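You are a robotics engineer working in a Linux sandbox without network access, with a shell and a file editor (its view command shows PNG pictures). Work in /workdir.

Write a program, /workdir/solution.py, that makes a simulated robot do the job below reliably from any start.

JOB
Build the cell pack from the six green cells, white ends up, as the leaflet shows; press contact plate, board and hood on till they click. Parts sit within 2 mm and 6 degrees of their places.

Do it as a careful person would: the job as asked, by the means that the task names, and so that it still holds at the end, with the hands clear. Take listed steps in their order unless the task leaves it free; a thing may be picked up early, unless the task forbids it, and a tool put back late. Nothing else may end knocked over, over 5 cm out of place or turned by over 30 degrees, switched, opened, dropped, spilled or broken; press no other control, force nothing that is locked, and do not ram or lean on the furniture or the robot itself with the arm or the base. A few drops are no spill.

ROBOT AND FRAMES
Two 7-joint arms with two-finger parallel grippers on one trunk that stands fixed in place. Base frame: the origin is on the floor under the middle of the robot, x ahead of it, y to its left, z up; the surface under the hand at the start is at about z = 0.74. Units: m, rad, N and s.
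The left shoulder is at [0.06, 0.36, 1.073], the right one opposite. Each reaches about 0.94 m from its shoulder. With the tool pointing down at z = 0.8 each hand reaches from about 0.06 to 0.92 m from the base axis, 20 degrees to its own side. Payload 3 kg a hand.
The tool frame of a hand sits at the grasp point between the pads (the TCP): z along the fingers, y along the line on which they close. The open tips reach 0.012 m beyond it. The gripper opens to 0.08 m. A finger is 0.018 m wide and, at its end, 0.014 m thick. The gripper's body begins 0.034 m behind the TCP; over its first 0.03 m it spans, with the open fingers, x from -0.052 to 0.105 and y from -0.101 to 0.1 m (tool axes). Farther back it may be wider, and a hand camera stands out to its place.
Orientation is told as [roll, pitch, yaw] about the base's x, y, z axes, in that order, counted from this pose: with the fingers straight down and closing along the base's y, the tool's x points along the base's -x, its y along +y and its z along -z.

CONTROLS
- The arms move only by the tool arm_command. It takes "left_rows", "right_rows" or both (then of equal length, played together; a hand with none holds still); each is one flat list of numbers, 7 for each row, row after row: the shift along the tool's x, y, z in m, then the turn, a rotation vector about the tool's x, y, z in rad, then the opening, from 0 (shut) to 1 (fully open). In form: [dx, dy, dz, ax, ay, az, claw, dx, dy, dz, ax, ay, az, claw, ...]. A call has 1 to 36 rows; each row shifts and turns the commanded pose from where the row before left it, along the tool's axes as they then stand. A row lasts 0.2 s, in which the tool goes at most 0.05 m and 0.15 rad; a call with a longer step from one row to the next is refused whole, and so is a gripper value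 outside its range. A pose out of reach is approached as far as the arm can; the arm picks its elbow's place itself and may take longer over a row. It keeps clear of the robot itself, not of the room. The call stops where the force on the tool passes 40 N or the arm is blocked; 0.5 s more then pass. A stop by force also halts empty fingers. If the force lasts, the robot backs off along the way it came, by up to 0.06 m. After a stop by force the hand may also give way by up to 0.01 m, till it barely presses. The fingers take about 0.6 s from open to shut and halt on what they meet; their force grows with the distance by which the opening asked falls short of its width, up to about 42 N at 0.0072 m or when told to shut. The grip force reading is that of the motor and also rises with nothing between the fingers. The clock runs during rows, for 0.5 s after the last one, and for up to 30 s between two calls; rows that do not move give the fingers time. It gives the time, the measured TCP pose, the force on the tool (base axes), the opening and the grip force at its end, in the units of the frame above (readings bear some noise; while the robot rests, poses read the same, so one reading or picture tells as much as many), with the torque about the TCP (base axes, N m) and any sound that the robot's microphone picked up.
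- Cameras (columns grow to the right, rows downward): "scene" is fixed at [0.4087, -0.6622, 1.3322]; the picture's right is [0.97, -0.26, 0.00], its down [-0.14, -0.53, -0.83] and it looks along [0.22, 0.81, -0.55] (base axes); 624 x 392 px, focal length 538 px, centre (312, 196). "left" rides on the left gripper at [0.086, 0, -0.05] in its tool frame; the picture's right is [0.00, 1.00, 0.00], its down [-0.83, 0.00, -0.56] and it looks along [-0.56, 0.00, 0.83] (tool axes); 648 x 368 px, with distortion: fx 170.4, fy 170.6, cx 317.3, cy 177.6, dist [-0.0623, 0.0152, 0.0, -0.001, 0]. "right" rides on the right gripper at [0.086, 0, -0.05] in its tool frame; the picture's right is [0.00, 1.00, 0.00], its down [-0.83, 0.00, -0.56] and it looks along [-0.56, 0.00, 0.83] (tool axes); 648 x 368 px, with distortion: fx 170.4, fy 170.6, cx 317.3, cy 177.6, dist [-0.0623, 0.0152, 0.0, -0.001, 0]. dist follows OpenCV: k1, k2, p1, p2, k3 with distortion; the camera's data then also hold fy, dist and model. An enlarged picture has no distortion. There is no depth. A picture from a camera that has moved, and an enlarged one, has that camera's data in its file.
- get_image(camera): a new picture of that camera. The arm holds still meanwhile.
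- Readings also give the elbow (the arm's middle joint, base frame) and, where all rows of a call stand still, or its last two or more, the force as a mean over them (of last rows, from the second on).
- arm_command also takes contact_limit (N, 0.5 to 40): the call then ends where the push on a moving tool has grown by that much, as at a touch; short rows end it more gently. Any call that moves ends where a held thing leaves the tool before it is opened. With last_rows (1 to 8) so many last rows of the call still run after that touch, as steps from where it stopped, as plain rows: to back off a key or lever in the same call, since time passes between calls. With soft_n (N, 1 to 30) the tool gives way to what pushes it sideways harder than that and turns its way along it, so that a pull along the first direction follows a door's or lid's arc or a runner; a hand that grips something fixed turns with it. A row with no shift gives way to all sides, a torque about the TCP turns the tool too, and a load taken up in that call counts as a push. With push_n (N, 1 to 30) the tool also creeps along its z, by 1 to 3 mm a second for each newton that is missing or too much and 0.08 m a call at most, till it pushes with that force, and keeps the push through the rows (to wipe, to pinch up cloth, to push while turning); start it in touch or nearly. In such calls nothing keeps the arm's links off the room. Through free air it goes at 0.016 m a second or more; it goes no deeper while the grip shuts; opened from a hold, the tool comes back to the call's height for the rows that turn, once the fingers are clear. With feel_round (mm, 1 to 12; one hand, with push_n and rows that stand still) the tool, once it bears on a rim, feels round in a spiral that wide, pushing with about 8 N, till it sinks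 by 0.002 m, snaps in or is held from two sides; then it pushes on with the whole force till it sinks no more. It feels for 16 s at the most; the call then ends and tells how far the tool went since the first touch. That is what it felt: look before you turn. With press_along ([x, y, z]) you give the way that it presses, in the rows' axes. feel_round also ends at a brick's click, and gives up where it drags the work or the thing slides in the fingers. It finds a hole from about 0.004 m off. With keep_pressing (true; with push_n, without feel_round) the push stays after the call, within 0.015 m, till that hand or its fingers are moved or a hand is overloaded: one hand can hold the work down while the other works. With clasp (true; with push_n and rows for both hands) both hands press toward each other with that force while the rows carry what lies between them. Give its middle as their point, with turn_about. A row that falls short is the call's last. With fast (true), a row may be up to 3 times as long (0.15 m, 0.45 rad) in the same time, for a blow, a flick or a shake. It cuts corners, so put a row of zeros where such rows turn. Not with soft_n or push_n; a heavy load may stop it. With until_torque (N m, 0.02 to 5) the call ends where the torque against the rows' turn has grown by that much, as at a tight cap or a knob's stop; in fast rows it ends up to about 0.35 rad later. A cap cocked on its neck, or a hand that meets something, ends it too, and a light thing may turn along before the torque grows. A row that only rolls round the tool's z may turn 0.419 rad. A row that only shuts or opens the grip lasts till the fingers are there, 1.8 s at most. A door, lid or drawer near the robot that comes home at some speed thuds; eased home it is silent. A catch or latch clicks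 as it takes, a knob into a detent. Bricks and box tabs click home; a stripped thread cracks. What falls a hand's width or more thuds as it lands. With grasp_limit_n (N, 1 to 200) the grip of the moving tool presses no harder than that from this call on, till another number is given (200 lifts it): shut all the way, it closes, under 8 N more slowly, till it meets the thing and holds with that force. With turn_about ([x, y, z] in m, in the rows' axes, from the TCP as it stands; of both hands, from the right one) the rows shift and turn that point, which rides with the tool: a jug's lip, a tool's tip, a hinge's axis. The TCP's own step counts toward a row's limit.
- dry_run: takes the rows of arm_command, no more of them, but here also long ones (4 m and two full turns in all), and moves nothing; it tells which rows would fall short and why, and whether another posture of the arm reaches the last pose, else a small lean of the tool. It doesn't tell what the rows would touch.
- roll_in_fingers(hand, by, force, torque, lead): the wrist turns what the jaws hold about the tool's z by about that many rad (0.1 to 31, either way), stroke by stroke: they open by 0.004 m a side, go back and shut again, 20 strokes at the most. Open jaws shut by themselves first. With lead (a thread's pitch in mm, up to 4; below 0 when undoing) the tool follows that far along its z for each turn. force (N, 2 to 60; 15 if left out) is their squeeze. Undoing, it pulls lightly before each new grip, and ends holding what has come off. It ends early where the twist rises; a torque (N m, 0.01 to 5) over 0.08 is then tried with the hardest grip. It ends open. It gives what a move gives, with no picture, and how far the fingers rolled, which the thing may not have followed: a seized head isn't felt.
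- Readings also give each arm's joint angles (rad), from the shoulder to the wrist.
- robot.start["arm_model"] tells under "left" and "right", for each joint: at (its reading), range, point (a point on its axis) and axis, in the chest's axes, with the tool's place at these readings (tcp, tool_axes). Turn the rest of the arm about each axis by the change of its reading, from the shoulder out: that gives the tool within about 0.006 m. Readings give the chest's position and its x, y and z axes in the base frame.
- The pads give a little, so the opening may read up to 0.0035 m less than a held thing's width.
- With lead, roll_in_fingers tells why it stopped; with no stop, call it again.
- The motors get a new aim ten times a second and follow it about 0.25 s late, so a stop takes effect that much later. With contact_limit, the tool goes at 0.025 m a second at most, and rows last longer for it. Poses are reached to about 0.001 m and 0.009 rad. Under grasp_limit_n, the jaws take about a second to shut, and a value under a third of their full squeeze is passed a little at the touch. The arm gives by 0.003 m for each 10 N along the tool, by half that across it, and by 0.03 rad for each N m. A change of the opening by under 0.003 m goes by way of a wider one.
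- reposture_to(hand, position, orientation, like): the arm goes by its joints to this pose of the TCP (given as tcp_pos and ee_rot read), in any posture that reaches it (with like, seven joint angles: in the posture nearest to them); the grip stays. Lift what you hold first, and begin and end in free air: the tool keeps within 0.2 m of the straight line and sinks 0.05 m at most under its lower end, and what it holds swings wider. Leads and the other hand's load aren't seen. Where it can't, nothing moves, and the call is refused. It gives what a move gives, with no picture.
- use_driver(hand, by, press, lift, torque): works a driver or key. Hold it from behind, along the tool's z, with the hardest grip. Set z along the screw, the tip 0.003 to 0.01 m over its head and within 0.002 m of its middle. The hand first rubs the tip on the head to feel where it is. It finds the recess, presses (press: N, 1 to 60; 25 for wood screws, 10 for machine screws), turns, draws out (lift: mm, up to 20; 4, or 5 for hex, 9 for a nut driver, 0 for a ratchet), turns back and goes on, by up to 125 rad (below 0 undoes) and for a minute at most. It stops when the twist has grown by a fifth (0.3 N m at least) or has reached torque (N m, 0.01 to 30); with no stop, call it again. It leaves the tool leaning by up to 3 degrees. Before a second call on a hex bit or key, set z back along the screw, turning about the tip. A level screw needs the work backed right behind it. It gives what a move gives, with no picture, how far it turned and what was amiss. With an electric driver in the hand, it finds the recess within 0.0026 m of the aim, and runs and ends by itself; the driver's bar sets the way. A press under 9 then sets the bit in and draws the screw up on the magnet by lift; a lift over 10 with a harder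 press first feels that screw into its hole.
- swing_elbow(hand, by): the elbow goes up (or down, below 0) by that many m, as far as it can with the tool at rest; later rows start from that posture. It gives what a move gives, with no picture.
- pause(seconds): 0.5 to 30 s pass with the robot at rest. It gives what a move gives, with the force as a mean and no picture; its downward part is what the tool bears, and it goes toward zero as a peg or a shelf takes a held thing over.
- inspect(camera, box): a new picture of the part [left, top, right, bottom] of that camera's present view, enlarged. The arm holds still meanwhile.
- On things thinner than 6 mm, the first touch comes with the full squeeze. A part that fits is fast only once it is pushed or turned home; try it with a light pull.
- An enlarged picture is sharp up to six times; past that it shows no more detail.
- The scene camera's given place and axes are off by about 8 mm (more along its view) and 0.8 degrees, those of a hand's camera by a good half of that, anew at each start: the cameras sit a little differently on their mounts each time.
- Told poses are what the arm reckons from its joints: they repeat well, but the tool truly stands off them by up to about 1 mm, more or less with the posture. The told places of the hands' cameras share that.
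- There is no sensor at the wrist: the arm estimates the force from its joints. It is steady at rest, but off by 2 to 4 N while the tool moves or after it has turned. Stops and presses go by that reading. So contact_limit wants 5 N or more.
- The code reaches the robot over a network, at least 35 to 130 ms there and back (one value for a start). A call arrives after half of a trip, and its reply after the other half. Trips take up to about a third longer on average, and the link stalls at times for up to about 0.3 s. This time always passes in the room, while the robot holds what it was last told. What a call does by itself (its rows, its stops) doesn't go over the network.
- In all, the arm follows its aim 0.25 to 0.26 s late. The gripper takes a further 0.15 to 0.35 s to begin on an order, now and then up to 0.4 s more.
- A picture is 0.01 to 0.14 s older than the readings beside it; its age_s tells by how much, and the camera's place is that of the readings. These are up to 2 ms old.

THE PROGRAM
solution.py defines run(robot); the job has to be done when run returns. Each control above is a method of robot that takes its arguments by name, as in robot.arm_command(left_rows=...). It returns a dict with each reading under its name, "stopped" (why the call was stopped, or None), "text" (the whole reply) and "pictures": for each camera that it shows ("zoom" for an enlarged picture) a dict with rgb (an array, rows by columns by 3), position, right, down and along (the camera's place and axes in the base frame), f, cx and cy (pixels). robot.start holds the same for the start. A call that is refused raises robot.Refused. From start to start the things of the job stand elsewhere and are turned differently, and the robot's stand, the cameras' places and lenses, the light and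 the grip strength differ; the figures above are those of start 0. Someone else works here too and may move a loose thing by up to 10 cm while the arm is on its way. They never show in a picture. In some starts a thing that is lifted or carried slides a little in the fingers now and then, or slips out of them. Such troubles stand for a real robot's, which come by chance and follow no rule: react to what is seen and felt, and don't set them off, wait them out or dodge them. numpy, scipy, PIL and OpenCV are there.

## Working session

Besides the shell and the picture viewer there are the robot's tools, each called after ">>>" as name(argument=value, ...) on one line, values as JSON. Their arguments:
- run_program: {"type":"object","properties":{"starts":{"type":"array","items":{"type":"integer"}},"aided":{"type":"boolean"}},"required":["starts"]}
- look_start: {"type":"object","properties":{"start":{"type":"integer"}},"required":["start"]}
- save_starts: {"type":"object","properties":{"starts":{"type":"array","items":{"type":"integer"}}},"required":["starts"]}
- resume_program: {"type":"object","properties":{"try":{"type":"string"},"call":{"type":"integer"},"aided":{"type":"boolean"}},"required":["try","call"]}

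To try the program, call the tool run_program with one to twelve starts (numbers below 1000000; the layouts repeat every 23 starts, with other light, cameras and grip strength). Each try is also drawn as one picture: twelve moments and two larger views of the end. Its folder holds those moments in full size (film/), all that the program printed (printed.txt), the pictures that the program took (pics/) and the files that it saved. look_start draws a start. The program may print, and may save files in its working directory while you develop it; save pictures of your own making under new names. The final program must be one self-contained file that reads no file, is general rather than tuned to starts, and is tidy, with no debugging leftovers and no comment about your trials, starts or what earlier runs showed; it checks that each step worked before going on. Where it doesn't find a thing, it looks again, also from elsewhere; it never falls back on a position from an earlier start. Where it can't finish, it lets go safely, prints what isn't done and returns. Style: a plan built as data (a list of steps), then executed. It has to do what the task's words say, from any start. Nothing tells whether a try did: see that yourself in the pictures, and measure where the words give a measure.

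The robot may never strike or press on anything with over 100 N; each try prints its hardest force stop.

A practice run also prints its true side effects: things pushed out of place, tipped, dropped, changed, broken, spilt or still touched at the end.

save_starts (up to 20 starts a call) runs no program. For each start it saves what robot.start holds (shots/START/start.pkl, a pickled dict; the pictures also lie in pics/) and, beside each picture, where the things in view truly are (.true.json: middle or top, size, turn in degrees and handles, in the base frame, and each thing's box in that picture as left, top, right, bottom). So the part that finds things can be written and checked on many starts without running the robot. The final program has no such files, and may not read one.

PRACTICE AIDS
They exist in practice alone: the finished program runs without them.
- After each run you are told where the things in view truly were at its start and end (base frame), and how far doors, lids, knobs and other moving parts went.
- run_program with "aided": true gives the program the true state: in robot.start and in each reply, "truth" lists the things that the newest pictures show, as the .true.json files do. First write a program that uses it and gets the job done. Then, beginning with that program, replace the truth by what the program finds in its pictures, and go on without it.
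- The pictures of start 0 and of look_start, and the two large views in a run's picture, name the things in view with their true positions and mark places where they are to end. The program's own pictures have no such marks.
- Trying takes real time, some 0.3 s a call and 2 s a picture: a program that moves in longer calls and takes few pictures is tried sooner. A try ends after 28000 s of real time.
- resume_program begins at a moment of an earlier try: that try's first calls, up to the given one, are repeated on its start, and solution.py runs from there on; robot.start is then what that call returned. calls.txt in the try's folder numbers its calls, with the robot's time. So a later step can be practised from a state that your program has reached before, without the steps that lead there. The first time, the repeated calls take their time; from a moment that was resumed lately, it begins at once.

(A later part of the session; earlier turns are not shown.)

```bash
cd /workdir && cat src/30_vision.py src/40_find.py
```

```text
# ---------------------------------------------------------------- seeing

@functools.cache
def finger_solids(opening_mm):
    half = opening_mm / 2
    fingers = []
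    for s in BOTH:
        fingers.append(block(9, 7.2, -7, 12, y=s * (half + 7.2)))
        fingers.append(Solid(rectangle(9, 3.5, -6, y=s * (half + 11)), rectangle(10.5, 8, -24, y=s * (half + 18.5)),
                             rectangle(10.5, 8, -35, y=s * (half + 18.5))))
    return fingers


def hand_solids(opening):
    """Fingers, body, camera and wrist in the tool's frame."""
    return finger_solids(round(opening / MM)) + HAND_BODY


HAND_BODY = [
    Solid(rectangle(13, 93, -34), rectangle(21, 101, -48), rectangle(32, 103, -110)),
    Solid(rectangle(4, 17, -48, x=88), rectangle(20, 17, -72, x=92), rectangle(10, 17, -110, x=40)),
    block(16, 21, -95, -46, x=-37),
    rod(50, -280, -105, corners=12),
]


def sample(image, pixels):
    return cv2.remap(image, pixels.astype(np.float32), None, cv2.INTER_LINEAR)


class View:
    """An undistorted picture with the pose of its camera and of the hand that carries it."""

    def __init__(self, picture, camera, hand, opening):
        self.rgb = np.asarray(picture["rgb"], np.uint8)
        self.f, self.centre = picture["f"], np.array([picture["cx"], picture["cy"]])
        self.size = np.array(self.rgb.shape[1::-1])
        self.camera, self.hand = camera, hand
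        self.screens = hand_solids(opening)[:5]
        self.slope_maps = {}

    @property
    def eye(self):
        return self.camera[:3, 3]

    def project(self, points):
        local = (points - self.eye) @ self.camera[:3, :3]
        return self.centre + self.f * local[..., :2] / np.maximum(local[..., 2:], 1e-6)

    def scale(self, point):
        """Pixels to the metre at this point."""
        return self.f / max((point - self.eye) @ self.camera[:3, 2], 0.02)

    def frames(self, points, border=3):
        pixels = self.project(points)
        return np.all((pixels > border) & (pixels < self.size - 1 - border), axis=-1)

    def sees(self, points, others=()):
        """Which of the points lie in the picture, hidden neither by the hand nor by the other things."""
        seen = self.frames(points)
        rays = unit(points - self.eye)
        screens = [(self.hand, self.screens, 1.5 * MM)]
        for thing in others:
            if np.any(np.linalg.norm(np.cross(rays, thing.middle - self.eye), axis=1) < thing.shape.radius):
                screens.append((thing.pose, thing.shape.solids, 1 * MM))
        for frame, solids, grown in screens:
            if seen.any():
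                back = inverse(frame)
                eye, local = apply(back, self.eye), apply(back, points[seen])
                seen[seen] = np.min([solid.crossing(eye, local, grown) for solid in solids], axis=0) > 1
        return seen

    def unexplained(self, things):
        """A mask of the pixels that none of the things covers."""
        mask = np.ones(self.rgb.shape[:2], np.uint8)
        for thing in things:
            for solid in thing.shape.solids:
                pixels = np.clip(self.project(apply(thing.pose, solid.corners)), -1e4, 1e4)
                cv2.fillConvexPoly(mask, cv2.convexHull(pixels.round().astype(np.int32)), 0)
        return cv2.erode(mask, np.ones((5, 5), np.uint8))

    def slopes(self, blur):
        """Maps of the colour steps along columns and along rows, and of the brightness around, in 1/64 grey levels.

        The more they are blurred, the smaller they are kept."""
        level = int(np.clip(round(2 * math.log2(max(blur, 1.0))), 0, 8))
        if level not in self.slope_maps:
            sigma = 2 ** (level / 2)
            soft = cv2.GaussianBlur(self.rgb * np.float32(64), (0, 0), sigma)
            span, gain = 2 * round(3 * sigma) + 1, 1.25 * math.hypot(sigma, 1)
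            maps = [cv2.Sobel(soft, -1, *order, ksize=1, scale=gain) for order in ((1, 0), (0, 1))]
            size = (self.size * min(1, 1.42 / sigma)).astype(int)
            self.slope_maps[level] = [cv2.resize(m, size).astype(np.int16) for m in (*maps, cv2.blur(soft, (span, span)))]
        return self.slope_maps[level]

    def contrast(self, pixels, normals, looks, blur, around):
        """How strongly the pixels (edges, trials, 2) show the expected edges, against the brightness around."""
        maps = self.slopes(blur)
        pixels, around = ((p + 0.5) * (maps[0].shape[1::-1] / self.size) - 0.5 for p in (pixels, around))
        across, down, level = map(sample, maps, (pixels, pixels, around))
        normals, looks = normals.astype(np.float32)[:, None], looks.astype(np.float32)
        steps = -(across * normals[..., :1] + down * normals[..., 1:]) / (level + 640)
        return (steps @ looks[:, :3, None])[..., 0] + looks[:, 3:] * np.abs(steps[..., 1])

    def outline(self, shape, where, index):
        """These edge samples' places in the room, their pixels and the outward direction there."""
        points = apply(where, shape.at[index])
        pixels = self.project(points)
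        way, out = (self.project(points + 0.1 * MM * v[index] @ where[:3, :3].T) - pixels
                    for v in (shape.way, shape.out))
        normals = unit(way[:, ::-1] * [1, -1])
        return points, pixels, normals * np.where((normals * out).sum(axis=1) < 0, -1, 1)[:, None]

    def edges(self, shape, where, others=()):
        """The index and the outline of the edge samples that show in this picture."""
        index = shape.shown(apply(inverse(where), self.eye))
        index = index[self.sees(apply(where, shape.at[index]), others)]
        return index, *self.outline(shape, where, index)

    def misses(self, shape, where, others, reach):
        """Pairs each edge sample with the picture's edge within reach of it.

        Gives the samples' index and place, the direction in the room in which the picture's edge lies off,
        how far it does (m) and a weight, which is 0 where no edge shows."""
        index, points, pixels, normals = self.edges(shape, where, others)
        if not len(index):
            return index, points, points, np.zeros(0), np.zeros(0)
        span = max(2.5, reach * self.scale(points.mean(axis=0)))
        steps = np.linspace(-span, span, 21)
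        trials = pixels[:, None] + steps[:, None] * normals[:, None]
        strength = self.contrast(trials, normals, shape.look[index], span / 6, pixels[:, None])
        before, here, after = strength[:, :-2], strength[:, 1:-1], strength[:, 2:]
        merit = np.where((here >= before) & (here > after), np.clip(here - 0.08, 0, None), 0)
        best = np.arange(len(index)), (np.sqrt(merit) * (1.2 - (steps[1:-1] / span) ** 2)).argmax(axis=1)
        bend = np.minimum(before[best] - 2 * here[best] + after[best], -1e-9)
        nudge = np.clip(0.5 * (before[best] - after[best]) / bend, -0.5, 0.5)
        offset = steps[1:-1][best[1]] + nudge * (steps[1] - steps[0])
        depth = (points - self.eye) @ self.camera[:3, 2]
        slope = np.c_[normals * self.f, -(normals * (pixels - self.centre)).sum(axis=1)] / depth[:, None]
        return (index, points, unit(slope) @ self.camera[:3, :3].T, offset / np.linalg.norm(slope, axis=1),
                np.clip(merit[best] / 0.12, 0, 1))


def levers(points, directions, frame):
    """How far the points go along the directions for shifts along and turns about the frame's axes."""
    return np.c_[directions @ frame[:3, :3], np.cross(points - frame[:3, 3], directions) @ frame[:3, :3]]


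def nudge(frame, change):
    """The motion in the room for a small shift along and turn about the frame's axes."""
    return frame @ pose(change[:3], turn(change[3:])) @ inverse(frame)


def robust_step(rates, misses, weights, spread, freedom, so_far):
    """Least squares that discounts misses beyond the spread; each unknown is held near 0 by its freedom."""
    step = np.zeros(rates.shape[1])
    hold = (2 * spread / np.maximum(freedom, 1e-9)) ** 2
    for _ in range(4):
        trust = weights / (1 + ((misses - rates @ step) / spread) ** 2) ** 2
        step = np.linalg.solve(rates.T * trust @ rates + np.diag(hold), rates.T @ (trust * misses) - hold * so_far)
    return step


LEVEL = np.array([0.02, 0.02, 0, 0, 0, 0.5])
FREE = np.array([0.02, 0.02, 0.02, 0.5, 0.5, 0.5])
NEARLY_LEVEL = np.array([0.02, 0.02, 0.02, 0.03, 0.03, 0.5])
BETWEEN_PADS = np.array([0.02, 0.001, 0.02, 0.01, 0.4, 0.02])
SWAY = np.array([0, 0, 0, 0.005, 0.005, 0.003])
NEAR = (2, 1.5, 1.1, 0.8, 0.6)
FAR = (9, 7, 5, 3, *NEAR)


def fit(shape, views, where, freedom=LEVEL, others=(), axes=np.eye(3), reaches=NEAR):
    """Moves the part till its edges lie on the pictures' edges; freedom counts along and about the axes."""
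    so_far = np.zeros(6)
    for reach in reaches:
        frame = pose(apply(where, shape.middle), axes)
        found = [view.misses(shape, where, others, reach * MM) for view in views]
        _, points, directions, misses, weights = map(np.concatenate, zip(*found))
        pixel = 1 / max(view.scale(frame[:3, 3]) for view in views)
        rates = levers(points, directions, frame)
        if shape.is_round:
            spin = where[:3, 2] @ axes
            rates[:, 3:] -= np.outer(rates[:, 3:] @ spin, spin)
        step = robust_step(rates, misses, weights, max(0.6 * reach * MM, pixel), freedom, so_far)
        so_far += step
        where = nudge(frame, step) @ where
    return where


def support(shape, view, where, others=(), slack=0.5 * MM):
    """For each edge sample that should show: its index and how well the picture bears it out (0 to 1)."""
    slack = max(slack, 1.2 / view.scale(where[:3, 3]))
    index, _, _, misses, weights = view.misses(shape, where, others, 1.5 * slack)
    return index, weights * (np.abs(misses) < slack)


def agreement(shape, views, where, others=(), slack=1 * MM):
    """The share of the thing's outline and of its marks that the pictures bear out; little if few edges show."""
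    index, borne = map(np.concatenate, zip(*(support(shape, view, where, others, slack) for view in views)))
    weights = np.where(shape.is_mark[index], 1.5, 1)
    return (weights * borne).sum() / max(weights.sum(), 50)


def best_fit(shape, views, poses, others=(), slack=1 * MM):
    """The agreement of the pose that agrees best, and that pose."""
    return max(((agreement(shape, views, p, others, slack), p) for p in poses), key=lambda pair: pair[0])


def fit_held(shape, view, where):
    """The agreement and pose of a part between the fingers. It counts as having slid if that fits clearly better."""
    def best_from(starts, reaches):
        fits = [fit(shape, [view], p, BETWEEN_PADS, axes=view.hand[:3, :3], reaches=reaches) for p in starts]
        return best_fit(shape, [view], fits, slack=0.5 * MM)

    up = way_out(view.hand)
    slides = [aside * np.cross(up, view.hand[:3, 1]) - down * up for aside in (-6, 0, 6) for down in range(0, 21, 4)]
    still, slid = best_from([where], NEAR), best_from([shifted(where, slide * MM) for slide in slides], (4, 3, *NEAR))
    return slid if slid[0] > 1.3 * still[0] else still


def groove(views, where):
    """How dark the groove under a cell's white end shows (0 to 1), if the cell lies like this."""
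    depths = [0.0]
    for view in views:
        x, y, _ = apply(inverse(where), view.eye)
        around = [9.1 * heading(math.atan2(y, x) + angle) for angle in np.linspace(-0.6, 0.6, 9)]
        points = apply(where, (np.array(around)[:, None] + np.outer(np.arange(56.5, 63.3, 0.25), Z)) * MM)
        green = sample(view.rgb, view.project(points))[..., 1].mean(axis=0) + 3
        depths.append(np.max(1 - green[5:-5] / np.minimum(green[:-10], green[10:])))
    return max(depths)


def marking(shape, views, where):
    """How well the marks on the thing's top are borne out (0 to 1); middling if they face away."""
    index, borne = map(np.concatenate, zip(*(support(shape, view, where, slack=1 * MM) for view in views)))
    return borne[shape.is_mark[index]].mean() if shape.is_mark[index].any() else 0.5


def is_upended(shape, views, where):
    """Whether the part's top is what was taken for its foot; the outline alone doesn't tell."""
    other_way = where @ shape.upended
    if shape is CELL: log('groove %.2f %.2f'%(groove(views,where),groove(views,other_way)))
    if shape is PLATE: log('marking %.2f %.2f'%(marking(shape,views,where),marking(shape,views,other_way)))
    if shape is CELL:
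        return groove(views, other_way) > max(0.15, 2 * groove(views, where))
    return shape is PLATE and marking(shape, views, other_way) > marking(shape, views, where)


def fit_mount(thing, sightings, mount):
    """Finds how the camera sits on the hand, from a thing that stands level and where each view alone places it.

    Gives the mount, the thing's pose and the usual miss of an edge in the worst view."""
    shape, planes = thing.shape, []
    for view, where in sightings:
        index, _, directions, misses, weights = view.misses(shape, where, (), 0.8 * MM)
        points = apply(inverse(view.camera), apply(where, shape.at[index]) + directions * misses[:, None])
        normals = unit(np.cross(np.cross(points, directions @ view.camera[:3, :3]), points))
        planes.append((view.hand, shape.at[index][weights > 0.5], normals[weights > 0.5]))

    def changed(change):
        return mount @ pose(change[:3], turn(change[3:6])), thing.pose @ pose(change[6:9], turn(change[9:]))

    def misses_by_view(change):
        camera, where = changed(change)
        return [(apply(inverse(hand @ camera) @ where, at) * normals).sum(axis=1) for hand, at, normals in planes]

    freedom = np.r_[[5 * MM] * 3, [0.01] * 3, 0.05, 0.05, 1e-5, 1e-4, 1e-4, 0.5]
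    best = least_squares(lambda c: np.r_[np.arcsinh(np.concatenate(misses_by_view(c)) / (0.5 * MM)), c / freedom],
                         np.zeros(12), x_scale=freedom).x
    return *changed(best), max(np.median(np.abs(misses)) for misses in misses_by_view(best))


# ---------------------------------------------------------------- finding

def scores(shape, masks, where, shifts, blur):
    """How clearly the thing's edges show, shifted by each of the shifts; masks holds each view's free pixels."""
    total, count = np.zeros(len(shifts)), np.zeros(len(shifts))
    for view, mask in masks.items():
        index = shape.shown(apply(inverse(where), view.eye))
        index = index[::max(1, len(index) // 40)]
        points, _, normals = view.outline(shape, where, index)
        trials = view.project(points[:, None] + shifts)
        free = sample(mask, trials)
        contrast = view.contrast(trials, normals, shape.look[index], blur * view.scale(where[:3, 3]), trials)
        total += (np.clip(contrast / 0.25, -0.5, 1) * free).mean(axis=0)
        count += free.mean(axis=0)
    return total / (count + 0.3)


def level_grid(half, step):
    count = round(half / step)
    x, y = np.mgrid[-count:count + 1, -count:count + 1].reshape(2, -1) * step
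    return np.c_[x, y, np.zeros(len(x))]


def best_views(views, point, radius=0.0):
    """Of the views from each place, the most enlarged one that frames a ball round the point, or else the point."""
    best = {}
    for view in sorted(views, key=lambda view: (bool(view.frames(point, radius * view.scale(point))), view.f)):
        if view.frames(point):
            best[tuple(view.eye.round(2))] = view
    return list(best.values())


def upright(shape, z):
    period = 15 if shape.is_round else 180 if shape in STOCK else 360
    return [pose(z * Z, turn(yaw * Z)) for yaw in np.radians(range(0, period, 15))]


def resting(shape, yaw, lean, z):
    """The pose of a thing that leans so (rotation vector, degrees), its middle over the origin, its lowest point at z."""
    way = pose(axes=turn(math.radians(yaw) * Z) @ turn(np.radians(lean))) @ pose(-shape.middle)
    return shifted(way, (z - apply(way, shape.corners)[:, 2].min()) * Z)


def lying(shape, z):
    """The ways in which a part may lie after a fall."""
    leans = {CELL: [90 * Y], PLATE: [180 * X, 90 * X], BOARD: [180 * X, 133 * X]}.get(shape, [90 * Y, 90 * X])
    return [resting(shape, yaw, lean, z) for lean in leans for yaw in range(0, 360, 10)]


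class Search:
    """Looks for one shape in some views, leaving out what the other things cover."""

    def __init__(self, shape, views, others=(), slack=2.5 * MM):
        self.shape, self.others, self.slack = shape, others, slack
        self.masks = {view: view.unexplained(others) for view in views}
        self.step = float(np.clip(0.12 * shape.radius, 6 * MM, 20 * MM))

    def views_of(self, point, radius):
        views = list(self.masks)
        return views if self.shape.radius > 0.15 else best_views(views, point, radius)

    def best_of(self, attitudes, centre, half, step):
        """Each place of a level grid round the centre, with its best score and the attitude that gives it."""
        shifts = level_grid(half, step)
        views = self.views_of(apply(attitudes[0], self.shape.middle) + centre, max(half, self.shape.radius) / 2)
        masks = {view: self.masks[view] for view in views}
        table = np.array([scores(self.shape, masks, shifted(a, centre), shifts, 0.55 * step) for a in attitudes])
        return centre + shifts, table.max(axis=0), table.argmax(axis=0)

    def seeds(self, attitudes, centre, half, count):
        tiles = [self.best_of(attitudes[::2], centre + tile, min(half, 0.07), self.step)
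                 for tile in level_grid(half, 0.14)]
        places, values, _ = map(np.concatenate, zip(*tiles))
        values[np.abs(places - centre).max(axis=1) > half + self.step] = 0
        for _ in range(count):
            if values.max() > 0.12:
                place = places[values.argmax()]
                values[np.linalg.norm(places - place, axis=1) < 3 * self.step] = 0
                yield place

    def settled(self, where):
        """Fits the thing from this pose on. Gives how well it then agrees, and its pose."""
        views = self.views_of(apply(where, self.shape.middle), self.shape.radius / 2)
        if not views:
            return 0.0, where
        reaches = np.geomspace(max(0.5 * self.step, 4 * MM), 0.7 * self.slack, 5) / MM
        level = fit(self.shape, views, where, LEVEL, self.others, reaches=reaches)
        results = [(agreement(self.shape, views, level, self.others, self.slack), level)]
        if len(views) > 1 and self.shape in PARTS and 0.15 < results[0][0] < 0.95:
            free = fit(self.shape, views, level, FREE, self.others, reaches=[8, 7, 6, *reaches])
            if (apply(free, self.shape.corners) - apply(level, self.shape.corners))[:, 2].max() > 1.3 * self.slack:
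                results.append((agreement(self.shape, views, free, self.others, self.slack) - 0.04, free))
        return max(results, key=lambda result: result[0])

    def near(self, attitudes, centre, half, count=4):
        """The likeliest poses within half of the centre (its height aside), best first, with their agreement."""
        found = []
        for seed in self.seeds(attitudes, centre * [1, 1, 0], half, count):
            places, values, which = self.best_of(attitudes, seed, 1.35 * self.step, self.step / 3)
            found.append(self.settled(shifted(attitudes[which[values.argmax()]], places[values.argmax()])))
        return sorted(found, key=lambda result: -result[0])


TABLE_HEIGHT = 0.74
FOUND = 0.6
STOCK = {LEAFLET: 1, CELL: 6, DEAD_CELL: 4, STAND: 1, HOOD: 1, TRAY: 1, BOARD: 1, PLATE: 1, REST: 1}


class Bench:
    """What stands where on the work mat. The pack is the tray with all that has been put on it."""

    def __init__(self, level=TABLE_HEIGHT):
        self.level, self.mat, self.things = level, None, []
        self.stock, self.pack_shape = dict(STOCK), TRAY

    def all(self, shape):
        return [thing for thing in self.things if thing.shape is shape]

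    def one(self, shape):
        if not self.all(shape):
            raise Trouble(f"no {shape.name} is in sight")
        return self.all(shape)[0]

    @property
    def pack(self):
        return self.one(self.pack_shape)

    def but(self, *left_out):
        return [thing for thing in self.things if thing not in left_out]

    def screens(self, thing):
        """The things that may hide some of this one; it may well lie on top of a flat one that seems to."""
        return [other for other in self.but(thing) if other.middle[2] > self.level + 8 * MM]

    def forget(self, *things):
        self.things = self.but(*things)

    def lacking(self, shape):
        return self.stock[shape] - len(self.all(shape))

    def join(self, part, seat):
        """Counts the part as a piece of the pack from now on."""
        pack = self.pack
        self.forget(part)
        self.stock[part.shape] -= 1
        self.stock[pack.shape] = 0
        self.pack_shape = pack.shape = pack.shape.joined(part.shape, seat)
        self.stock = {pack.shape: 1, **self.stock}

    def has_left(self, thing, views):
        """Whether the views show the thing's place, and no such thing there."""
        views = best_views(views, thing.middle, thing.shape.radius / 2)
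        borne = [support(thing.shape, view, thing.pose, self.but(thing), 3 * MM)[1] for view in views]
        return any(len(values) > 60 for values in borne) and np.concatenate(borne).mean() < 0.55

    def add_found(self, shape, views, attitudes, centre, half):
        search = Search(shape, views, self.things, slack=(5 if shape is LEAFLET else 2.5) * MM)
        for score, where in search.near(attitudes, centre, half, 2 * self.lacking(shape) + 4):
            thing = Thing(shape, where)
            points = np.vstack([thing.cloud, thing.middle])
            solid = [other for other in self.things if {other.shape, shape} != {STAND, DEAD_CELL}]
            apart_from_all = all(other.distance(points) > (-3 if other.shape is shape else -5) * MM for other in solid)
            if score > FOUND and self.lacking(shape) and apart_from_all:
                self.things = [*self.things, thing]
                log('found',shape.name,ps(where),round(score,2))

    def find_mat(self, views):
        found = Search(MAT, views, slack=8 * MM).near([pose(self.level * Z)], 0.7 * X, 0.28)
        if not found or found[0][0] < 0.3:
            raise Trouble("the work mat is not in sight")
        self.mat = Thing(MAT, found[0][1])

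    def find(self, views, shapes, attitudes=upright):
        for shape in shapes:
            if self.lacking(shape):
                ways = [pose(self.level * Z)] if shape is LEAFLET else attitudes(shape, self.level)
                self.add_found(shape, views, ways, self.mat.pose[:3, 3] - 0.05 * X, 0.42)

    def loose_shapes(self):
        return [shape for shape in self.stock if shape in (*PARTS, self.pack_shape)]

    def find_on_pack(self, views, shape, heights):
        """Looks for a part that has fallen on or into the pack, at these heights over the table."""
        for pack in self.all(self.pack_shape):
            ways = [way for z in heights for way in upright(shape, self.level + z)]
            found = Search(shape, views, self.but(pack)).near(ways, pack.middle, 30 * MM, 8)
            if found and self.lacking(shape):
                views = best_views(views, pack.middle, pack.shape.radius)
                score, where = best_fit(shape, views, [where for _, where in found], self.things, 2.5 * MM)
                log('on pack',shape.name,ps(inverse(pack.pose)@where),round(score,2))
                if score > FOUND:
                    self.things = [*self.things, Thing(shape, where)]

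    def align(self, view):
        """Turns the view a little, so that the known things show where they are: a hand's told pose is a bit off."""
        marks, so_far = self.but(*self.all(LEAFLET)), np.zeros(6)
        for reach in (9 * MM, 6 * MM, 4 * MM) if marks else ():
            found = [view.misses(thing.shape, thing.pose, self.but(thing), reach) for thing in marks]
            _, points, directions, misses, weights = map(np.concatenate, zip(*found))
            step = robust_step(levers(points, directions, view.camera), misses, weights, 0.5 * reach, SWAY, so_far)
            so_far += step
            view.camera = view.camera @ pose(axes=turn(-step[3:]))

    def take_stock(self, views):
        """Finds the mat, and the things that show from the first place; the other places then have their say."""
        self.find_mat(views)
        self.find([view for view in views if close(view.camera, views[0].camera, 0.01, 0.1)], self.stock)
        for thing in self.but(*self.all(LEAFLET)):
            thing.pose = fit(thing.shape, best_views(views, thing.middle) or views, thing.pose, reaches=(10, 8, 7))
        for view in views:
            self.align(view)
        for thing in self.but(*self.all(LEAFLET)):
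            score, thing.pose = Search(thing.shape, views, self.screens(thing)).settled(thing.pose)
            if score < 0.5:
                self.forget(thing)

    def update(self, views, *trusted):
        """Forgets the things that have left their places, and looks for those that are missing."""
        for view in views:
            self.align(view)
        gone = [thing for thing in self.but(*self.all(LEAFLET), *trusted) if self.has_left(thing, views)]
        for t in gone: log('gone',t.shape.name,ps(t.pose))
        wanted = [*self.loose_shapes(), *(thing.shape for thing in gone)]
        self.forget(*gone)
        self.find(views, [shape for shape in self.stock if shape in wanted or not self.all(shape)])
```

```bash
cd /workdir && cat src/50_room.py src/60_look.py
```

```text
# ---------------------------------------------------------------- keeping clear

WALL_GAP = 55 * MM
TRAVEL_HEIGHT = 0.145
CARRY_GAP = 12 * MM


def corners_of(solids):
    return np.vstack([solid.corners for solid in solids])


class Room:
    """The things that a hand has to keep clear of, with the table and the wall at the mat's left."""

    def __init__(self, bench, *left_out):
        self.level = bench.level
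        self.wall = bench.mat.pose[1, 3] + MAT.half[1] + WALL_GAP
        self.things = bench.but(*left_out)
        self.cloud = np.vstack([np.zeros((0, 3))] + [thing.cloud for thing in self.things])

    def clearance(self, hand, solids):
        """How far the solids, given in the hand's frame, are from the things and the wall; 30 mm at the most."""
        corners, local = corners_of(solids), apply(inverse(hand), self.cloud)
        gaps = [30 * MM, self.wall - apply(hand, corners)[:, 1].max()]
        local = local[np.all((local > corners.min(axis=0) - 30 * MM) & (local < corners.max(axis=0) + 30 * MM), axis=1)]
        return min(gaps + [solid.distance(local).min() for solid in solids if len(local)])

    def over_table(self, hand, solids):
        return apply(hand, corners_of(solids))[:, 2].min() - self.level

    def route(self, arm, goal):
        """Waypoints that lift the empty hand over the things, take it round the leaflet and lower it to the goal."""
        height = max(self.level + TRAVEL_HEIGHT, min(arm.aim[2, 3], goal[2, 3]))
        a, b = (at_height(p, max(p[2, 3], height)) for p in (arm.aim, goal))
        solids = hand_solids(FULL_OPENING)
        best, best_gap = None, -math.inf
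        for limits in ((2, 2), (0.76, 2), (2, self.wall - 0.15), (0.72, self.wall - 0.15), (0.6, self.wall - 0.2)):
            route = [a, *(shifted(p, np.minimum(0, [*limits, 2] - p[:3, 3])) for p in (a, b)), b]
            gap = min(self.clearance(p, solids) for p in arm.along(route, step=0.03, swing=0.25))
            if gap > best_gap + 2 * MM:
                best, best_gap = route, gap
            if gap > 20 * MM:
                break
        route = [arm.aim, *best, goal]
        return [p for before, p in zip(route, route[1:]) if not close(before, p, 0.1 * MM, 0.001)] + [goal]

    def is_clear(self, arm, waypoints, opening):
        return all(self.clearance(hand, hand_solids(opening)) > 2 * MM for hand in arm.along(waypoints, step=0.02))

    def least_height(self, hand, solids):
        """The lowest height at which a loaded hand is well clear of all there; inf if there is none."""
        lowest = hand[2, 3] - self.over_table(hand, solids) + CARRY_GAP
        best, best_gap = math.inf, 2 * MM
        for z in lowest + np.arange(0, 0.13, 0.01):
            gap = self.clearance(at_height(hand, z), solids)
            if gap > best_gap + 1 * MM:
                best, best_gap = z, gap
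            if gap >= CARRY_GAP:
                break
        return best

    def low_path(self, arm, start, end, solids):
        """A path for a loaded hand, low over the mat and round things rather than over them. None if it is blocked."""
        way, paths = (end[:3, 3] - start[:3, 3]) * [1, 1, 0], []
        for detour in (0, 0.04, -0.04, 0.08, -0.08):
            aside = detour * unit(np.cross(Z, way))
            poses = arm.along([start, shifted(start, 0.3 * way), end], step=0.02, swing=0.12)
            bulge = np.minimum(1, 3 - 3 * np.abs(np.linspace(-1, 1, len(poses))))
            poses = [shifted(hand, share * aside) for hand, share in zip(poses, bulge)]
            if detour and not all(map(arm.reaches, poses[1:-1])):
                continue
            heights = np.array([self.least_height(hand, solids) for hand in poses])
            paths.append((heights.sum() + 1.5 * abs(detour), poses, heights))
        cost, poses, heights = min(paths, key=lambda path: path[0])
        if math.isinf(cost):
            return None
        heights[0], heights[-1] = max(heights[0], start[2, 3]), max(heights[-1], end[2, 3])
        steps = np.abs(np.arange(len(poses))[:, None] - np.arange(len(poses)))
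        eased = (heights - 0.04 * np.maximum(steps - 1, 0)).max(axis=1)
        return [at_height(hand, z) for hand, z in zip(poses, eased)] + [end]

    def space_at(self, places, above=0.0):
        """The level distance of each place from the things that rise above that height."""
        cloud = np.vstack([self.cloud[self.cloud[:, 2] > self.level + above], [9, 9, 9]])
        return cKDTree(cloud[:, :2]).query(places[:, :2])[0]


# ---------------------------------------------------------------- looking about

# Places of the camera round a thing: direction (degrees), distance, height, the hand's pitch and its turn aside.
ORBIT = ((-80, 0.08, 0.16, 0, 0), (-40, 0.14, 0.13, 0, 20), (-10, 0.03, 0.19, 20, 0),
         (20, 0.1, 0.22, 0, 0), (40, 0.12, 0.12, -15, -20), (75, 0.08, 0.16, 0, 0))
TWO_SIDES = ((35, 0.11, 0.14, 0, 0), (-35, 0.11, 0.14, 0, 0), (25, 0.19, 0.16, 0, 0), (-25, 0.19, 0.16, 0, 0))


class Looker:
    """Moves the empty hands about and keeps track of what is on the bench."""

    def __init__(self, robot):
        self.robot = robot
        self.arms = [Arm(robot, side) for side in ("left", "right")]
        self.bench = Bench()
        self.busy = self.arms[0]

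    def travel(self, arm, goal):
        if self.bench.mat is None:
            return arm.go(at_height(arm.aim, max(arm.aim[2, 3], goal[2, 3])), goal, goal)
        room, straight = Room(self.bench), arm.posture(arm.aim)
        route = room.route(arm, goal)
        wound = straight is not None and np.abs(straight - arm.angles).max() > 0.3
        if wound or not arm.can_follow([arm.aim, *route], arm.angles):
            arm.go(at_height(arm.aim, max(arm.aim[2, 3], room.level + TRAVEL_HEIGHT + 0.02)))
            if room.clearance(arm.aim, hand_solids(arm.opening)) > 25 * MM:
                arm.unwind()
            route = room.route(arm, goal)
            if not arm.can_follow([arm.aim, *route], arm.angles):
                raise Trouble(f"the {arm.side} arm has no free way")
        return arm.go(*route)

    def park(self, arm):
        if not close(arm.aim, arm.rest, 0.01, 0.05):
            self.travel(arm, arm.rest)

    def use(self, arm):
        """Gets the other arm out of this one's way."""
        for other in self.arms:
            if other is not arm:
                self.park(other)
        self.busy = arm

    def viewpoints(self, arm, thing, orbit):
        """Those poses of the orbit round the thing that are in reach and clear."""
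        room, poses = Room(self.bench), []
        for direction, distance, height, pitch, aside in orbit:
            yaw = arm.bearing(thing.middle) + math.radians(direction) * arm.sign
            axes = tool_axes(yaw + math.radians(aside) * arm.sign, math.radians(pitch))
            hand = pose(thing.middle - distance * heading(yaw) + height * Z - axes @ arm.mount[:3, 3], axes)
            hand = at_height(hand, max(hand[2, 3], self.bench.level + 0.12, thing.box()[:, 2].max() + 0.04))
            if (arm.reaches(hand) and room.clearance(hand, hand_solids(FULL_OPENING)) > 20 * MM
                    and arm.posture(hand) is not None):
                poses.append(hand)
        return poses

    def view_round(self, arm, thing, margin=15 * MM):
        """Close views of the thing from two sides, as far as the arm can get them."""
        self.use(arm)
        arm.opening, views = FULL_OPENING, []
        for hand in self.viewpoints(arm, thing, TWO_SIDES)[:2]:
            self.travel(arm, hand)
            views.append(arm.look(thing.box(margin)))
        return views or [arm.look(thing.box(margin))]

    def examine(self, thing):
        """Measures how a thing lies, for it may lean on another."""
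        arm = min(self.arms, key=lambda arm: np.linalg.norm(thing.middle - arm.shoulder) - 0.05 * (arm is self.busy))
        views = self.view_round(arm, thing)
        if len(views) > 1:
            search = Search(thing.shape, views, self.bench.screens(thing), slack=1 * MM)
            score, where = search.settled(thing.pose)
            if is_upended(thing.shape, views, where):
                score, where = search.settled(where @ thing.shape.upended)
            log('examine',thing.shape.name,ps(thing.pose),'->',ps(where),round(score,2))
            if score < 0.5:
                self.bench.forget(thing)
                raise Trouble(f"the {thing.shape.name} is not where it was")
            thing.pose = where

    def sight(self, arm, thing):
        """Corrects the thing's place by a picture from where the hand is."""
        views, others = [arm.look(thing.box())], self.bench.but(thing)
        fits = [fit(thing.shape, views, thing.pose, LEVEL, others, reaches=reaches) for reaches in (NEAR, FAR)]
        score, where = best_fit(thing.shape, views, fits, others)
        log('sight',thing.shape.name,ps(where),'d',((where-thing.pose)[:2,3]*1000).round(2),'%.2f'%np.degrees(wrap(yaw_of(where)-yaw_of(thing.pose))),round(score,2))
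        if score < 0.45:
            if thing.shape is not self.bench.pack_shape:
                self.bench.forget(thing)
            raise Trouble(f"the {thing.shape.name} is not where it was")
        thing.pose = where
        if thing.shape is CELL and is_upended(CELL, views, where):
            thing.pose = where @ CELL.upended
            raise Trouble("the cell lies the other way round")

    def check_surroundings(self, arm):
        """Someone may have moved a thing into the way."""
        views = [arm.look()]
        for thing in self.bench.things:
            near = np.linalg.norm(thing.middle - arm.pose[:3, 3]) < 0.3
            if near and thing.shape in self.bench.loose_shapes() and not thing.doubted:
                if self.bench.has_left(thing, views):
                    thing.doubted = True
                    raise Trouble(f"a {thing.shape.name} nearby seems to have moved")

    def calibrate_on(self, arm, thing):
        """Goes round the thing to find how the camera sits on the hand. Tells whether the views agreed."""
        sightings, attitude = [], shifted(thing.pose, -thing.pose[:3, 3] * [1, 1, 0])
        for hand in self.viewpoints(arm, thing, ORBIT):
            self.travel(arm, hand)
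            views = [arm.look(thing.box(30 * MM))]
            found = Search(thing.shape, views, slack=1.5 * MM).near([attitude], thing.pose[:3, 3], 27 * MM, 2)
            for _, where in found[:1]:
                where = fit(thing.shape, views, where, FREE, reaches=(4, 3, *NEAR))
                if agreement(thing.shape, views, where) > 0.55:
                    sightings.append((views[0], where))
        if len(sightings) < 5:
            log('cal few',len(sightings))
            return False
        mount, where, worst = fit_mount(thing, sightings, CAMERA_MOUNT)
        log('cal',arm.side,thing.shape.name,len(sightings),ms(mount),ps(where),'worst %.2f'%(worst/MM))
        if worst < 0.8 * MM:
            arm.mount = mount
        return arm.mount is mount

    def calibrate(self, arm):
        self.use(arm)
        for lookout in arm.lookouts():
            self.travel(arm, lookout)
            views, rough = arm.overlook(), Bench()
            rough.take_stock(views)
            self.bench, self.arms[0].wall = rough, Room(rough).wall
            parts = [thing for thing in rough.things if thing.shape in (HOOD, TRAY, CELL, PLATE)]
            parts.sort(key=lambda thing: (-len(self.viewpoints(arm, thing, ORBIT)), thing.shape is PLATE,
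                                          np.linalg.norm(thing.middle - arm.shoulder)))
            if any(self.calibrate_on(arm, thing) for thing in parts[:2]):
                return
        raise Trouble(f"the {arm.side} camera's views of a part don't agree")

    def tour(self, attempt=0):
        """Pictures of the whole mat from four places."""
        views = []
        for arm in sorted(self.arms, key=lambda arm: arm is not self.busy):
            self.use(arm)
            arm.opening = FULL_OPENING
            for lookout in arm.lookouts(attempt):
                self.travel(arm, lookout)
                views += arm.overlook()
        return views

    def survey(self, _step):
        for arm in self.arms:
            if arm.mount is CAMERA_MOUNT:
                self.calibrate(arm)
        views, bench = self.tour(), Bench()
        bench.take_stock(views)
        bench.update(views)
        bench.find(views, [DEAD_CELL])
        self.bench, self.arms[0].wall = bench, Room(bench).wall
        for attempt in range(1, 4):
            if any(map(bench.lacking, PARTS)):
                bench.update(self.tour(attempt))
        for shape in PARTS:
            bench.one(shape)
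```

```bash
cd /workdir && cat src/70_carry.py
```

```text
# ---------------------------------------------------------------- picking and carrying

@dataclass(eq=False)
class Grip:
    """A way to hold a part: the hand's yaws (degrees), the finger tips' height and the part's width (mm).

    The yaws and the height count in the part's own frame, or in the frame given for another side up."""
    yaws: tuple
    tips: float
    width: float
    for_seating: bool = False
    frame: np.ndarray = field(default_factory=pose)

    @property
    def opening(self):
        return min(FULL_OPENING, (self.width + 13) * MM)

    def hand(self, yaw, pitch):
        yaw, pitch = math.radians(yaw), math.radians(pitch)
        height = self.tips + 12 * math.cos(pitch) + 9 * abs(math.sin(pitch))
        return self.frame @ pose(height * MM * Z, tool_axes(yaw, pitch))


ALL_ROUND, ACROSS, LENGTHWISE = tuple(range(0, 360, 15)), (0, 180), (90, 270)
GRIPS = {
    CELL: [Grip(ALL_ROUND, 53.7, 18.2, True), Grip(ALL_ROUND, 44, 18.2), Grip(ALL_ROUND, 31, 18.2),
           *(Grip(ALL_ROUND, tips, 18.2, frame=CELL.upended) for tips in (36, 50)),
           Grip(LENGTHWISE, 1.5, 65.1, frame=inverse(lying(CELL, 0)[0]))],
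    TRAY: [Grip(LENGTHWISE, 36, 27.8), Grip(LENGTHWISE, 48, 27.8), Grip(ACROSS, 8, 45.2)],
    PLATE: [Grip(ACROSS, 1.5, 45.2, True), Grip(LENGTHWISE, 1.5, 66.6, True),
            *(Grip(ACROSS, 2, 45.2, frame=PLATE.upended @ pose(s * 22 * MM * X)) for s in BOTH)],
    BOARD: [Grip(LENGTHWISE, 5, 45, True), *(Grip(ACROSS, 5.5, 14.4, frame=pose(s * 21 * MM * X)) for s in BOTH),
            *(Grip(ACROSS, 2, 35.7, frame=BOARD.upended @ pose(s * 18 * MM * X)) for s in BOTH),
            Grip(LENGTHWISE, 3, 55.7, frame=BOARD.upended)],
    HOOD: [Grip(ACROSS, 58, 49.9, True), Grip(LENGTHWISE, 58, 71.3, True),
           *(Grip(yaws, 46, width, frame=frame) for frame in (pose(), HOOD.upended)
             for yaws, width in ((ACROSS, 49.9), (LENGTHWISE, 71.3))),
           *(Grip(ACROSS, 46, 49.9, frame=inverse(side)) for side in turned(lying(HOOD, 0)[0], ACROSS))],
}
PITCHES = (0, *(sign * pitch for pitch in (12, 24, 32, 40, 50, 70, 90) for sign in BOTH))
MOST_TILT = math.radians(53)
MOST_SLIDE = 18 * MM


@dataclass(eq=False)
class Move:
    """An arm's hold on a thing, with the thing's pose in the hand and the pose that it is bound for."""
    arm: Arm
    thing: Thing
    grip: Grip
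    in_hand: np.ndarray
    cost: float
    goal: np.ndarray = None
    width: float = None

    def hand(self, where):
        return where @ inverse(self.in_hand)

    def solids(self):
        return [*hand_solids(self.grip.width * MM), Solid(apply(self.in_hand, self.thing.shape.box(0)))]

    def over(self, gap):
        """The hand's pose with the finger tips that far over the thing's top."""
        hand = self.hand(self.thing.pose)
        depth = self.thing.box(0)[:, 2].max() - apply(hand, corners_of(finger_solids(0)))[:, 2].min()
        return shifted(hand, (depth + gap) * way_out(hand))


class Carrier(Looker):
    """Takes parts up and sets them down."""

    def __init__(self, robot):
        super().__init__(robot)
        self.held = None

    def takes(self, thing, room, seating):
        """The ways to take the thing up that are in reach and clear, the best first."""
        moves = []
        if thing.shape.is_round and math.sin(tilt_of(thing.pose)) > 0.1:
            axis = thing.pose[:3, 2]
            level = unit(np.cross(Z, axis))
            thing.pose = pose(thing.pose[:3, 3], np.c_[np.cross(level, axis), level, axis])
        for rank, grip in enumerate(GRIPS[thing.shape]):
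            solids = hand_solids(grip.opening)
            for yaw, pitch in itertools.product(grip.yaws, [0] * grip.for_seating if seating else PITCHES):
                hand = thing.pose @ grip.hand(yaw, pitch)
                if tool_tilt(hand) > MOST_TILT or abs(hand[2, 1]) > 0.5:
                    continue
                raised = max(0.0, 1.5 * MM - room.over_table(hand, solids))
                hand = shifted(hand, raised * way_out(hand))
                arms = [arm for arm in self.arms if raised < min(8.5 * MM, 0.3 * thing.shape.height) and arm.reaches(hand)]
                gap = room.clearance(hand, solids) if arms else 0
                if gap < 2 * MM or HAND_BODY[0].distance(apply(inverse(hand), thing.cloud)).min() < 2 * MM:
                    continue
                shallow = grip.for_seating and abs(pitch) > 20 and thing.shape in (CELL, HOOD)
                cost = (1.5 * tool_tilt(hand) + 3 * abs(hand[2, 1]) + 0.15 * rank + 0.4 * shallow
                        + 0.8 * max(0, 1 - gap / (14 * MM)) ** 2)
                for arm in arms:
                    effort = (0.08 * abs(arm.lean_and_yaw(hand)[1]) + 4 * max(0, arm.stretch(hand) - 0.66)
                              + 0.2 * (arm is not self.busy))
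                    moves.append(Move(arm, thing, grip, inverse(hand) @ thing.pose, cost + effort))
        return sorted(moves, key=lambda move: move.cost)

    def path(self, move, start, end):
        """The loaded hand's waypoints from the start to the end, or None."""
        lifted = shifted(start, CARRY_GAP * way_out(start))
        path = Room(self.bench, move.thing).low_path(move.arm, lifted, end, move.solids())
        return path and [lifted, *path]

    def ends(self, move, goals, room, seating):
        """The goals at which the hand could let go of the thing, the best first."""
        arm, solids, ends = move.arm, hand_solids(move.grip.opening), []
        first_yaw = arm.lean_and_yaw(move.hand(move.thing.pose))[1]
        for goal, cost in goals:
            end = move.hand(goal)
            if tool_tilt(end) < MOST_TILT and room.over_table(end, solids) > 0 and arm.reaches(end):
                yaw = arm.lean_and_yaw(end)[1]
                swing = 0.3 * abs(yaw) if seating else 0.1 * abs(yaw - first_yaw)
                cramped = 4 * max(0, arm.stretch(end) - 0.66, 0.36 - arm.stretch(end))
                ends.append((cost + swing + cramped, goal))
        ends.sort(key=lambda entry: entry[0])
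        return (goal for _, goal in ends if room.clearance(move.hand(goal), solids) > 3 * MM)

    def plan(self, thing, goals, seating=False):
        """The best move that takes the thing to one of the goals (pairs of pose and cost), or None."""
        room = Room(self.bench, thing)
        downs = -np.array([goal[2, :3] for goal, _ in goals]).reshape(-1, 3)
        moves = [move for move in self.takes(thing, room, seating)
                 if np.any(downs @ move.in_hand[2, :3] > math.cos(MOST_TILT))]
        for move in moves[:40]:
            arm, start = move.arm, move.hand(thing.pose)
            for move.goal in itertools.islice(self.ends(move, goals, room, seating), 5):
                approach = [move.over(35 * MM), start]
                angles = arm.posture(approach[0])
                if not arm.can_follow(approach, angles) or not room.is_clear(arm, approach, move.grip.opening):
                    break
                path = self.path(move, start, move.hand(move.goal))
                if path and arm.can_follow([*approach, *path], angles):
                    log('plan',thing.shape.name,arm.side,move.grip.tips,move.grip.width,'from',ps(start@pose(axes=TOOL_DOWN)),'to',ps(move.hand(move.goal)@pose(axes=TOOL_DOWN)),'cost %.2f'%move.cost,'gap %.1f'%(room.clearance(start,hand_solids(move.grip.opening))*1000))
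                    return move
        return None

    def check_hold(self):
        move = self.held
        if abs(move.arm.width - move.width) > 2 * MM:
            raise Trouble(f"the {move.thing.shape.name} has slipped")

    def pick(self, move):
        arm, thing = move.arm, move.thing
        self.use(arm)
        arm.opening = move.grip.opening
        self.travel(arm, move.over(35 * MM))
        self.sight(arm, thing)
        self.check_surroundings(arm)
        offset = arm.settle(move.over(5 * MM), within=0.6 * MM)
        hand = move.hand(thing.pose)
        if arm.move(*[shifted(hand, offset)] * 2, contact_limit=8) and apart(arm.pose, hand) > 2.5 * MM:
            raise Trouble(f"the fingers met something on their way to the {thing.shape.name}")
        self.held, move.width = move, arm.grip(0)
        if abs(move.width + 1 * MM - move.grip.width * MM) > 3 * MM:
            arm.grip(move.grip.opening)
            self.held = None
            raise Trouble(f"the fingers did not get hold of the {thing.shape.name}")
        move.in_hand = inverse(arm.pose) @ thing.pose
        move.in_hand = shifted(move.in_hand, -apply(move.in_hand, thing.shape.middle) * Y)

    def way_to(self, end):
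        """The loaded hand's waypoints from where it is, if the arm can follow them."""
        arm = self.held.arm
        path = self.path(self.held, arm.aim, end)
        return path if path and arm.can_follow([arm.aim, *path], arm.angles) else None

    def carry(self, end):
        path = self.way_to(end)
        if not path:
            raise Trouble(f"there is no free way for the {self.held.thing.shape.name}")
        self.held.arm.go(*path, end, step=0.022, swing=0.125)
        self.check_hold()

    def sight_held(self):
        """Measures how the part sits in the fingers, where it may have slid. Tells whether it could be made out."""
        move = self.held
        arm, shape = move.arm, move.thing.shape
        move.thing.pose = arm.pose @ move.in_hand
        score, where = fit_held(shape, arm.look(move.thing.box(15 * MM)), move.thing.pose)
        log('held',shape.name,ps(pose(axes=TOOL_DOWN)@move.in_hand),'->',ps(pose(axes=TOOL_DOWN)@inverse(arm.pose)@where),round(score,2))
        if score > 0.38:
            move.thing.pose, move.in_hand = where, inverse(arm.pose) @ where
        return move.thing.pose is where

    def let_go(self, gap=13 * MM):
        """Opens the fingers and lifts them off the part."""
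        move, self.held = self.held, None
        arm = move.arm
        arm.grip(min(FULL_OPENING, arm.width + gap))
        arm.go(shifted(arm.aim, 45 * MM * way_out(arm.aim)), step=0.02)

    def set_down(self):
        move = self.held
        hand = move.hand(move.goal)
        move.arm.go(shifted(hand, 6 * MM * Z), step=0.015)
        leeway = np.clip(Room(self.bench).over_table(hand, HAND_BODY), -6 * MM, 6 * MM)
        move.arm.move(shifted(hand, -leeway * Z), step=0.002, contact_limit=5)
        self.check_hold()
        move.thing.pose = at_height(move.arm.pose @ move.in_hand, move.goal[2, 3])
        move.thing.pose[:3, :3] = move.goal[:3, :3]
        self.let_go()

    def shift(self, move):
        """Takes a thing to another place on the mat."""
        self.pick(move)
        self.carry(shifted(move.hand(move.goal), CARRY_GAP * Z))
        self.sight_held()
        self.set_down()

    def put_away(self):
        """Lowers the held part onto a free place, or else where it is, till it is borne, and lets go."""
        move = self.held
        arm, thing = move.arm, move.thing
        move.width, thing.pose = arm.width, arm.aim @ move.in_hand
        height = arm.aim[2, 3] - Room(self.bench).over_table(arm.aim, move.solids())
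        move.in_hand = inverse(arm.aim) @ shifted(thing.pose, -MOST_SLIDE * Z)
        for place, _ in self.free_places(thing, 0.5 * X + 0.2 * arm.sign * Y, 1.0):
            end = at_height(shifted(arm.aim, place - thing.middle), height + MOST_SLIDE + CARRY_GAP)
            if arm.reaches(end) and self.way_to(end):
                self.carry(end)
                break
        arm.move(at_height(arm.aim, height - 5 * MM), step=0.003, contact_limit=5)
        self.let_go()

    def empty_hand(self):
        """Leaves the hand empty and high up. The part that it had will have to be found anew."""
        move, arm = self.held, self.busy
        if move:
            self.bench.forget(move.thing)
            if arm.grip(0) > 3 * MM:
                self.put_away()
            self.held = None
        if arm.aim[2, 3] < arm.rest[2, 3]:
            up = [p for p in arm.between(arm.aim, at_height(arm.aim, arm.rest[2, 3]), 0.02) if arm.reaches(p)]
            arm.go(*up[-1:])

    def is_shared(self, places, margin=10 * MM):
        """Which of the places both hands can work at."""
        shared = [(np.linalg.norm((places - arm.shoulder)[..., :2], axis=-1) < 0.72)
                  & (np.linalg.norm((places - arm.rest[:3, 3])[..., :2], axis=-1) > HANDS_APART + margin)
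                  for arm in self.arms]
        return np.all(shared, axis=0)

    def free_places(self, thing, near, pull):
        """Places on the mat with room for the thing and a hand, with their costs; pull draws them to a point."""
        middle, room = self.bench.mat.pose[:3, 3], Room(self.bench, thing)
        places = middle + level_grid(0.3, 0.02)
        space = np.minimum(room.space_at(places) + 0.05, room.space_at(places, 30 * MM))
        from_edge = places[:, 0] - (middle[0] - MAT.half[0])
        costs = (8 * np.maximum(0, 0.14 - space) + 4 * np.maximum(0, 0.14 - from_edge)
                 + pull * np.linalg.norm((places - near)[:, :2], axis=1) + 0.3 * ~self.is_shared(places))
        reach = np.min([np.linalg.norm((places - arm.shoulder)[:, :2], axis=1) for arm in self.arms], axis=0)
        costs[(reach > 0.72) | (reach < 0.42) | (room.space_at(places) < thing.shape.radius + 15 * MM)] = math.inf
        chosen = []
        while len(chosen) < 8 and costs.min() < math.inf:
            chosen.append((places[costs.argmin()], costs.min()))
            costs[np.linalg.norm(places - chosen[-1][0], axis=1) < 0.07] = math.inf
        return chosen

    def standing_goals(self, thing, near, pull=1.0):
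        return [(goal, cost) for place, cost in self.free_places(thing, near, pull)
                for goal in turned(pose(place), range(0, 360, 30))]

    def plan_standing(self, thing):
        """A move that stands the thing on a free place toward the middle of the mat, or None."""
        goals = self.standing_goals(thing, 0.5 * (thing.middle + 0.5 * X))
        if thing.shape in (PLATE, BOARD) and tilt_of(thing.pose) > 2:
            # The wrist can't turn a flat part all the way over, but far enough for it to tip onto its foot.
            leans = [sign * lean for sign in BOTH for lean in (78 * Y, 65 * X, 40 * X)]
            goals = [(goal @ resting(thing.shape, 0, lean, rise * MM), cost + 0.1 * rise + 0.01 * np.abs(lean).sum())
                     for goal, cost in goals for lean in leans for rise in (0, 6, 12)]
        return self.plan(thing, goals)

    def plan_lying(self, thing):
        """A move that lays a fallen thing down in such a way that the next one can stand it up, or None."""
        if tilt_of(thing.pose) < 1 or not self.takes(thing, Room(self.bench, thing), seating=False):
            return None
        for place, _ in self.free_places(thing, 0.5 * (thing.middle + 0.5 * X), 1.0)[:4]:
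            for way in sorted(lying(thing.shape, 0)[::3], key=lambda way: -way[0, 2]):
                goals = turned(shifted(way, place), ALL_ROUND if thing.shape.is_round else ACROSS)
                now, thing.pose = thing.pose, goals[0]
                next_move, thing.pose = self.plan_standing(thing), now
                move = next_move and self.plan(thing, [(shifted(goal, k * 7 * MM * Z), k) for goal in goals for k in (0, 1)])
                if move:
                    return move
        return None

    def plan_handy(self, thing):
        """A move that brings the thing nearer to an upright grasp, or None."""
        return self.plan_standing(thing) or self.plan_lying(thing)

    def plan_clearing(self, thing):
        """A move that takes away the part that is in the way of this thing, or None."""
        everything = self.bench.things
        for other in self.bench.but(thing):
            if other.shape in PARTS and apart(other.pose, thing.pose) < 0.18:
                self.bench.forget(other)
                helps, self.bench.things = self.plan_handy(thing), everything
                goals = [goal for goal in self.standing_goals(other, 0.5 * X) if apart(goal[0], thing.pose) > 0.18]
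                move = helps and (self.plan(other, goals) or self.plan_lying(other))
                if move:
                    return move
        return None

    def plan_push(self, thing):
        """An arm and the path of its shut fingers, down, along and up, to push the thing into the open; or None."""
        room, cloud = Room(self.bench, thing), thing.cloud[::3]
        ways = [heading(angle) for angle in np.radians(range(0, 360, 15))]
        gaps = np.array([[min(other.distance(cloud + far * MM * way) for other in room.things) for far in (12, 25, 45)]
                         for way in ways])
        for k in [k for k in np.argsort(-gaps.sum(axis=1)) if gaps[k].min() > -3 * MM][:10]:
            behind = thing.middle + (((cloud - thing.middle) @ ways[k]).min() - 22 * MM) * ways[k]
            for pitch, yaw, arm in itertools.product((0, 0.5, -0.5), sorted(np.arange(-6, 7) / 3, key=abs), self.arms):
                start = at_height(pose(behind, tool_axes(yaw, pitch)), room.level + 18 * MM)
                path = [shifted(start, by) for by in (0.08 * Z, 0 * Z, 0.055 * ways[k], 0.05 * ways[k] + 0.08 * Z)]
                if (all(map(arm.reaches, path)) and room.is_clear(arm, path, 0)
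                        and room.over_table(start, HAND_BODY) > 3 * MM and arm.can_follow(path, arm.posture(path[0]))):
                    log('push',thing.shape.name,arm.side,ps(start@pose(axes=TOOL_DOWN)),ways[k])
                    return arm, path
        return None

    def push(self, arm, path):
        self.use(arm)
        arm.opening = 0
        self.travel(arm, path[0])
        arm.move(*path[1:3], contact_limit=8)
        arm.go(at_height(arm.aim, path[3][2, 3]))

    def find_anew(self, thing):
        self.bench.forget(thing)
        views = self.tour()
        self.bench.update(views)
        self.bench.find(views, PARTS, lying)

    def make_handy(self, thing):
        """Does one thing toward an upright grasp of this thing."""
        if move := self.plan_handy(thing) or self.plan_clearing(thing):
            self.shift(move)
            if 0.1 < tilt_of(move.goal) < 1.5:
                self.find_anew(move.thing)
        elif stroke := self.plan_push(thing):
            self.push(*stroke)
            self.find_anew(thing)
        else:
            raise Trouble(f"no hand can get at the {thing.shape.name}")
```

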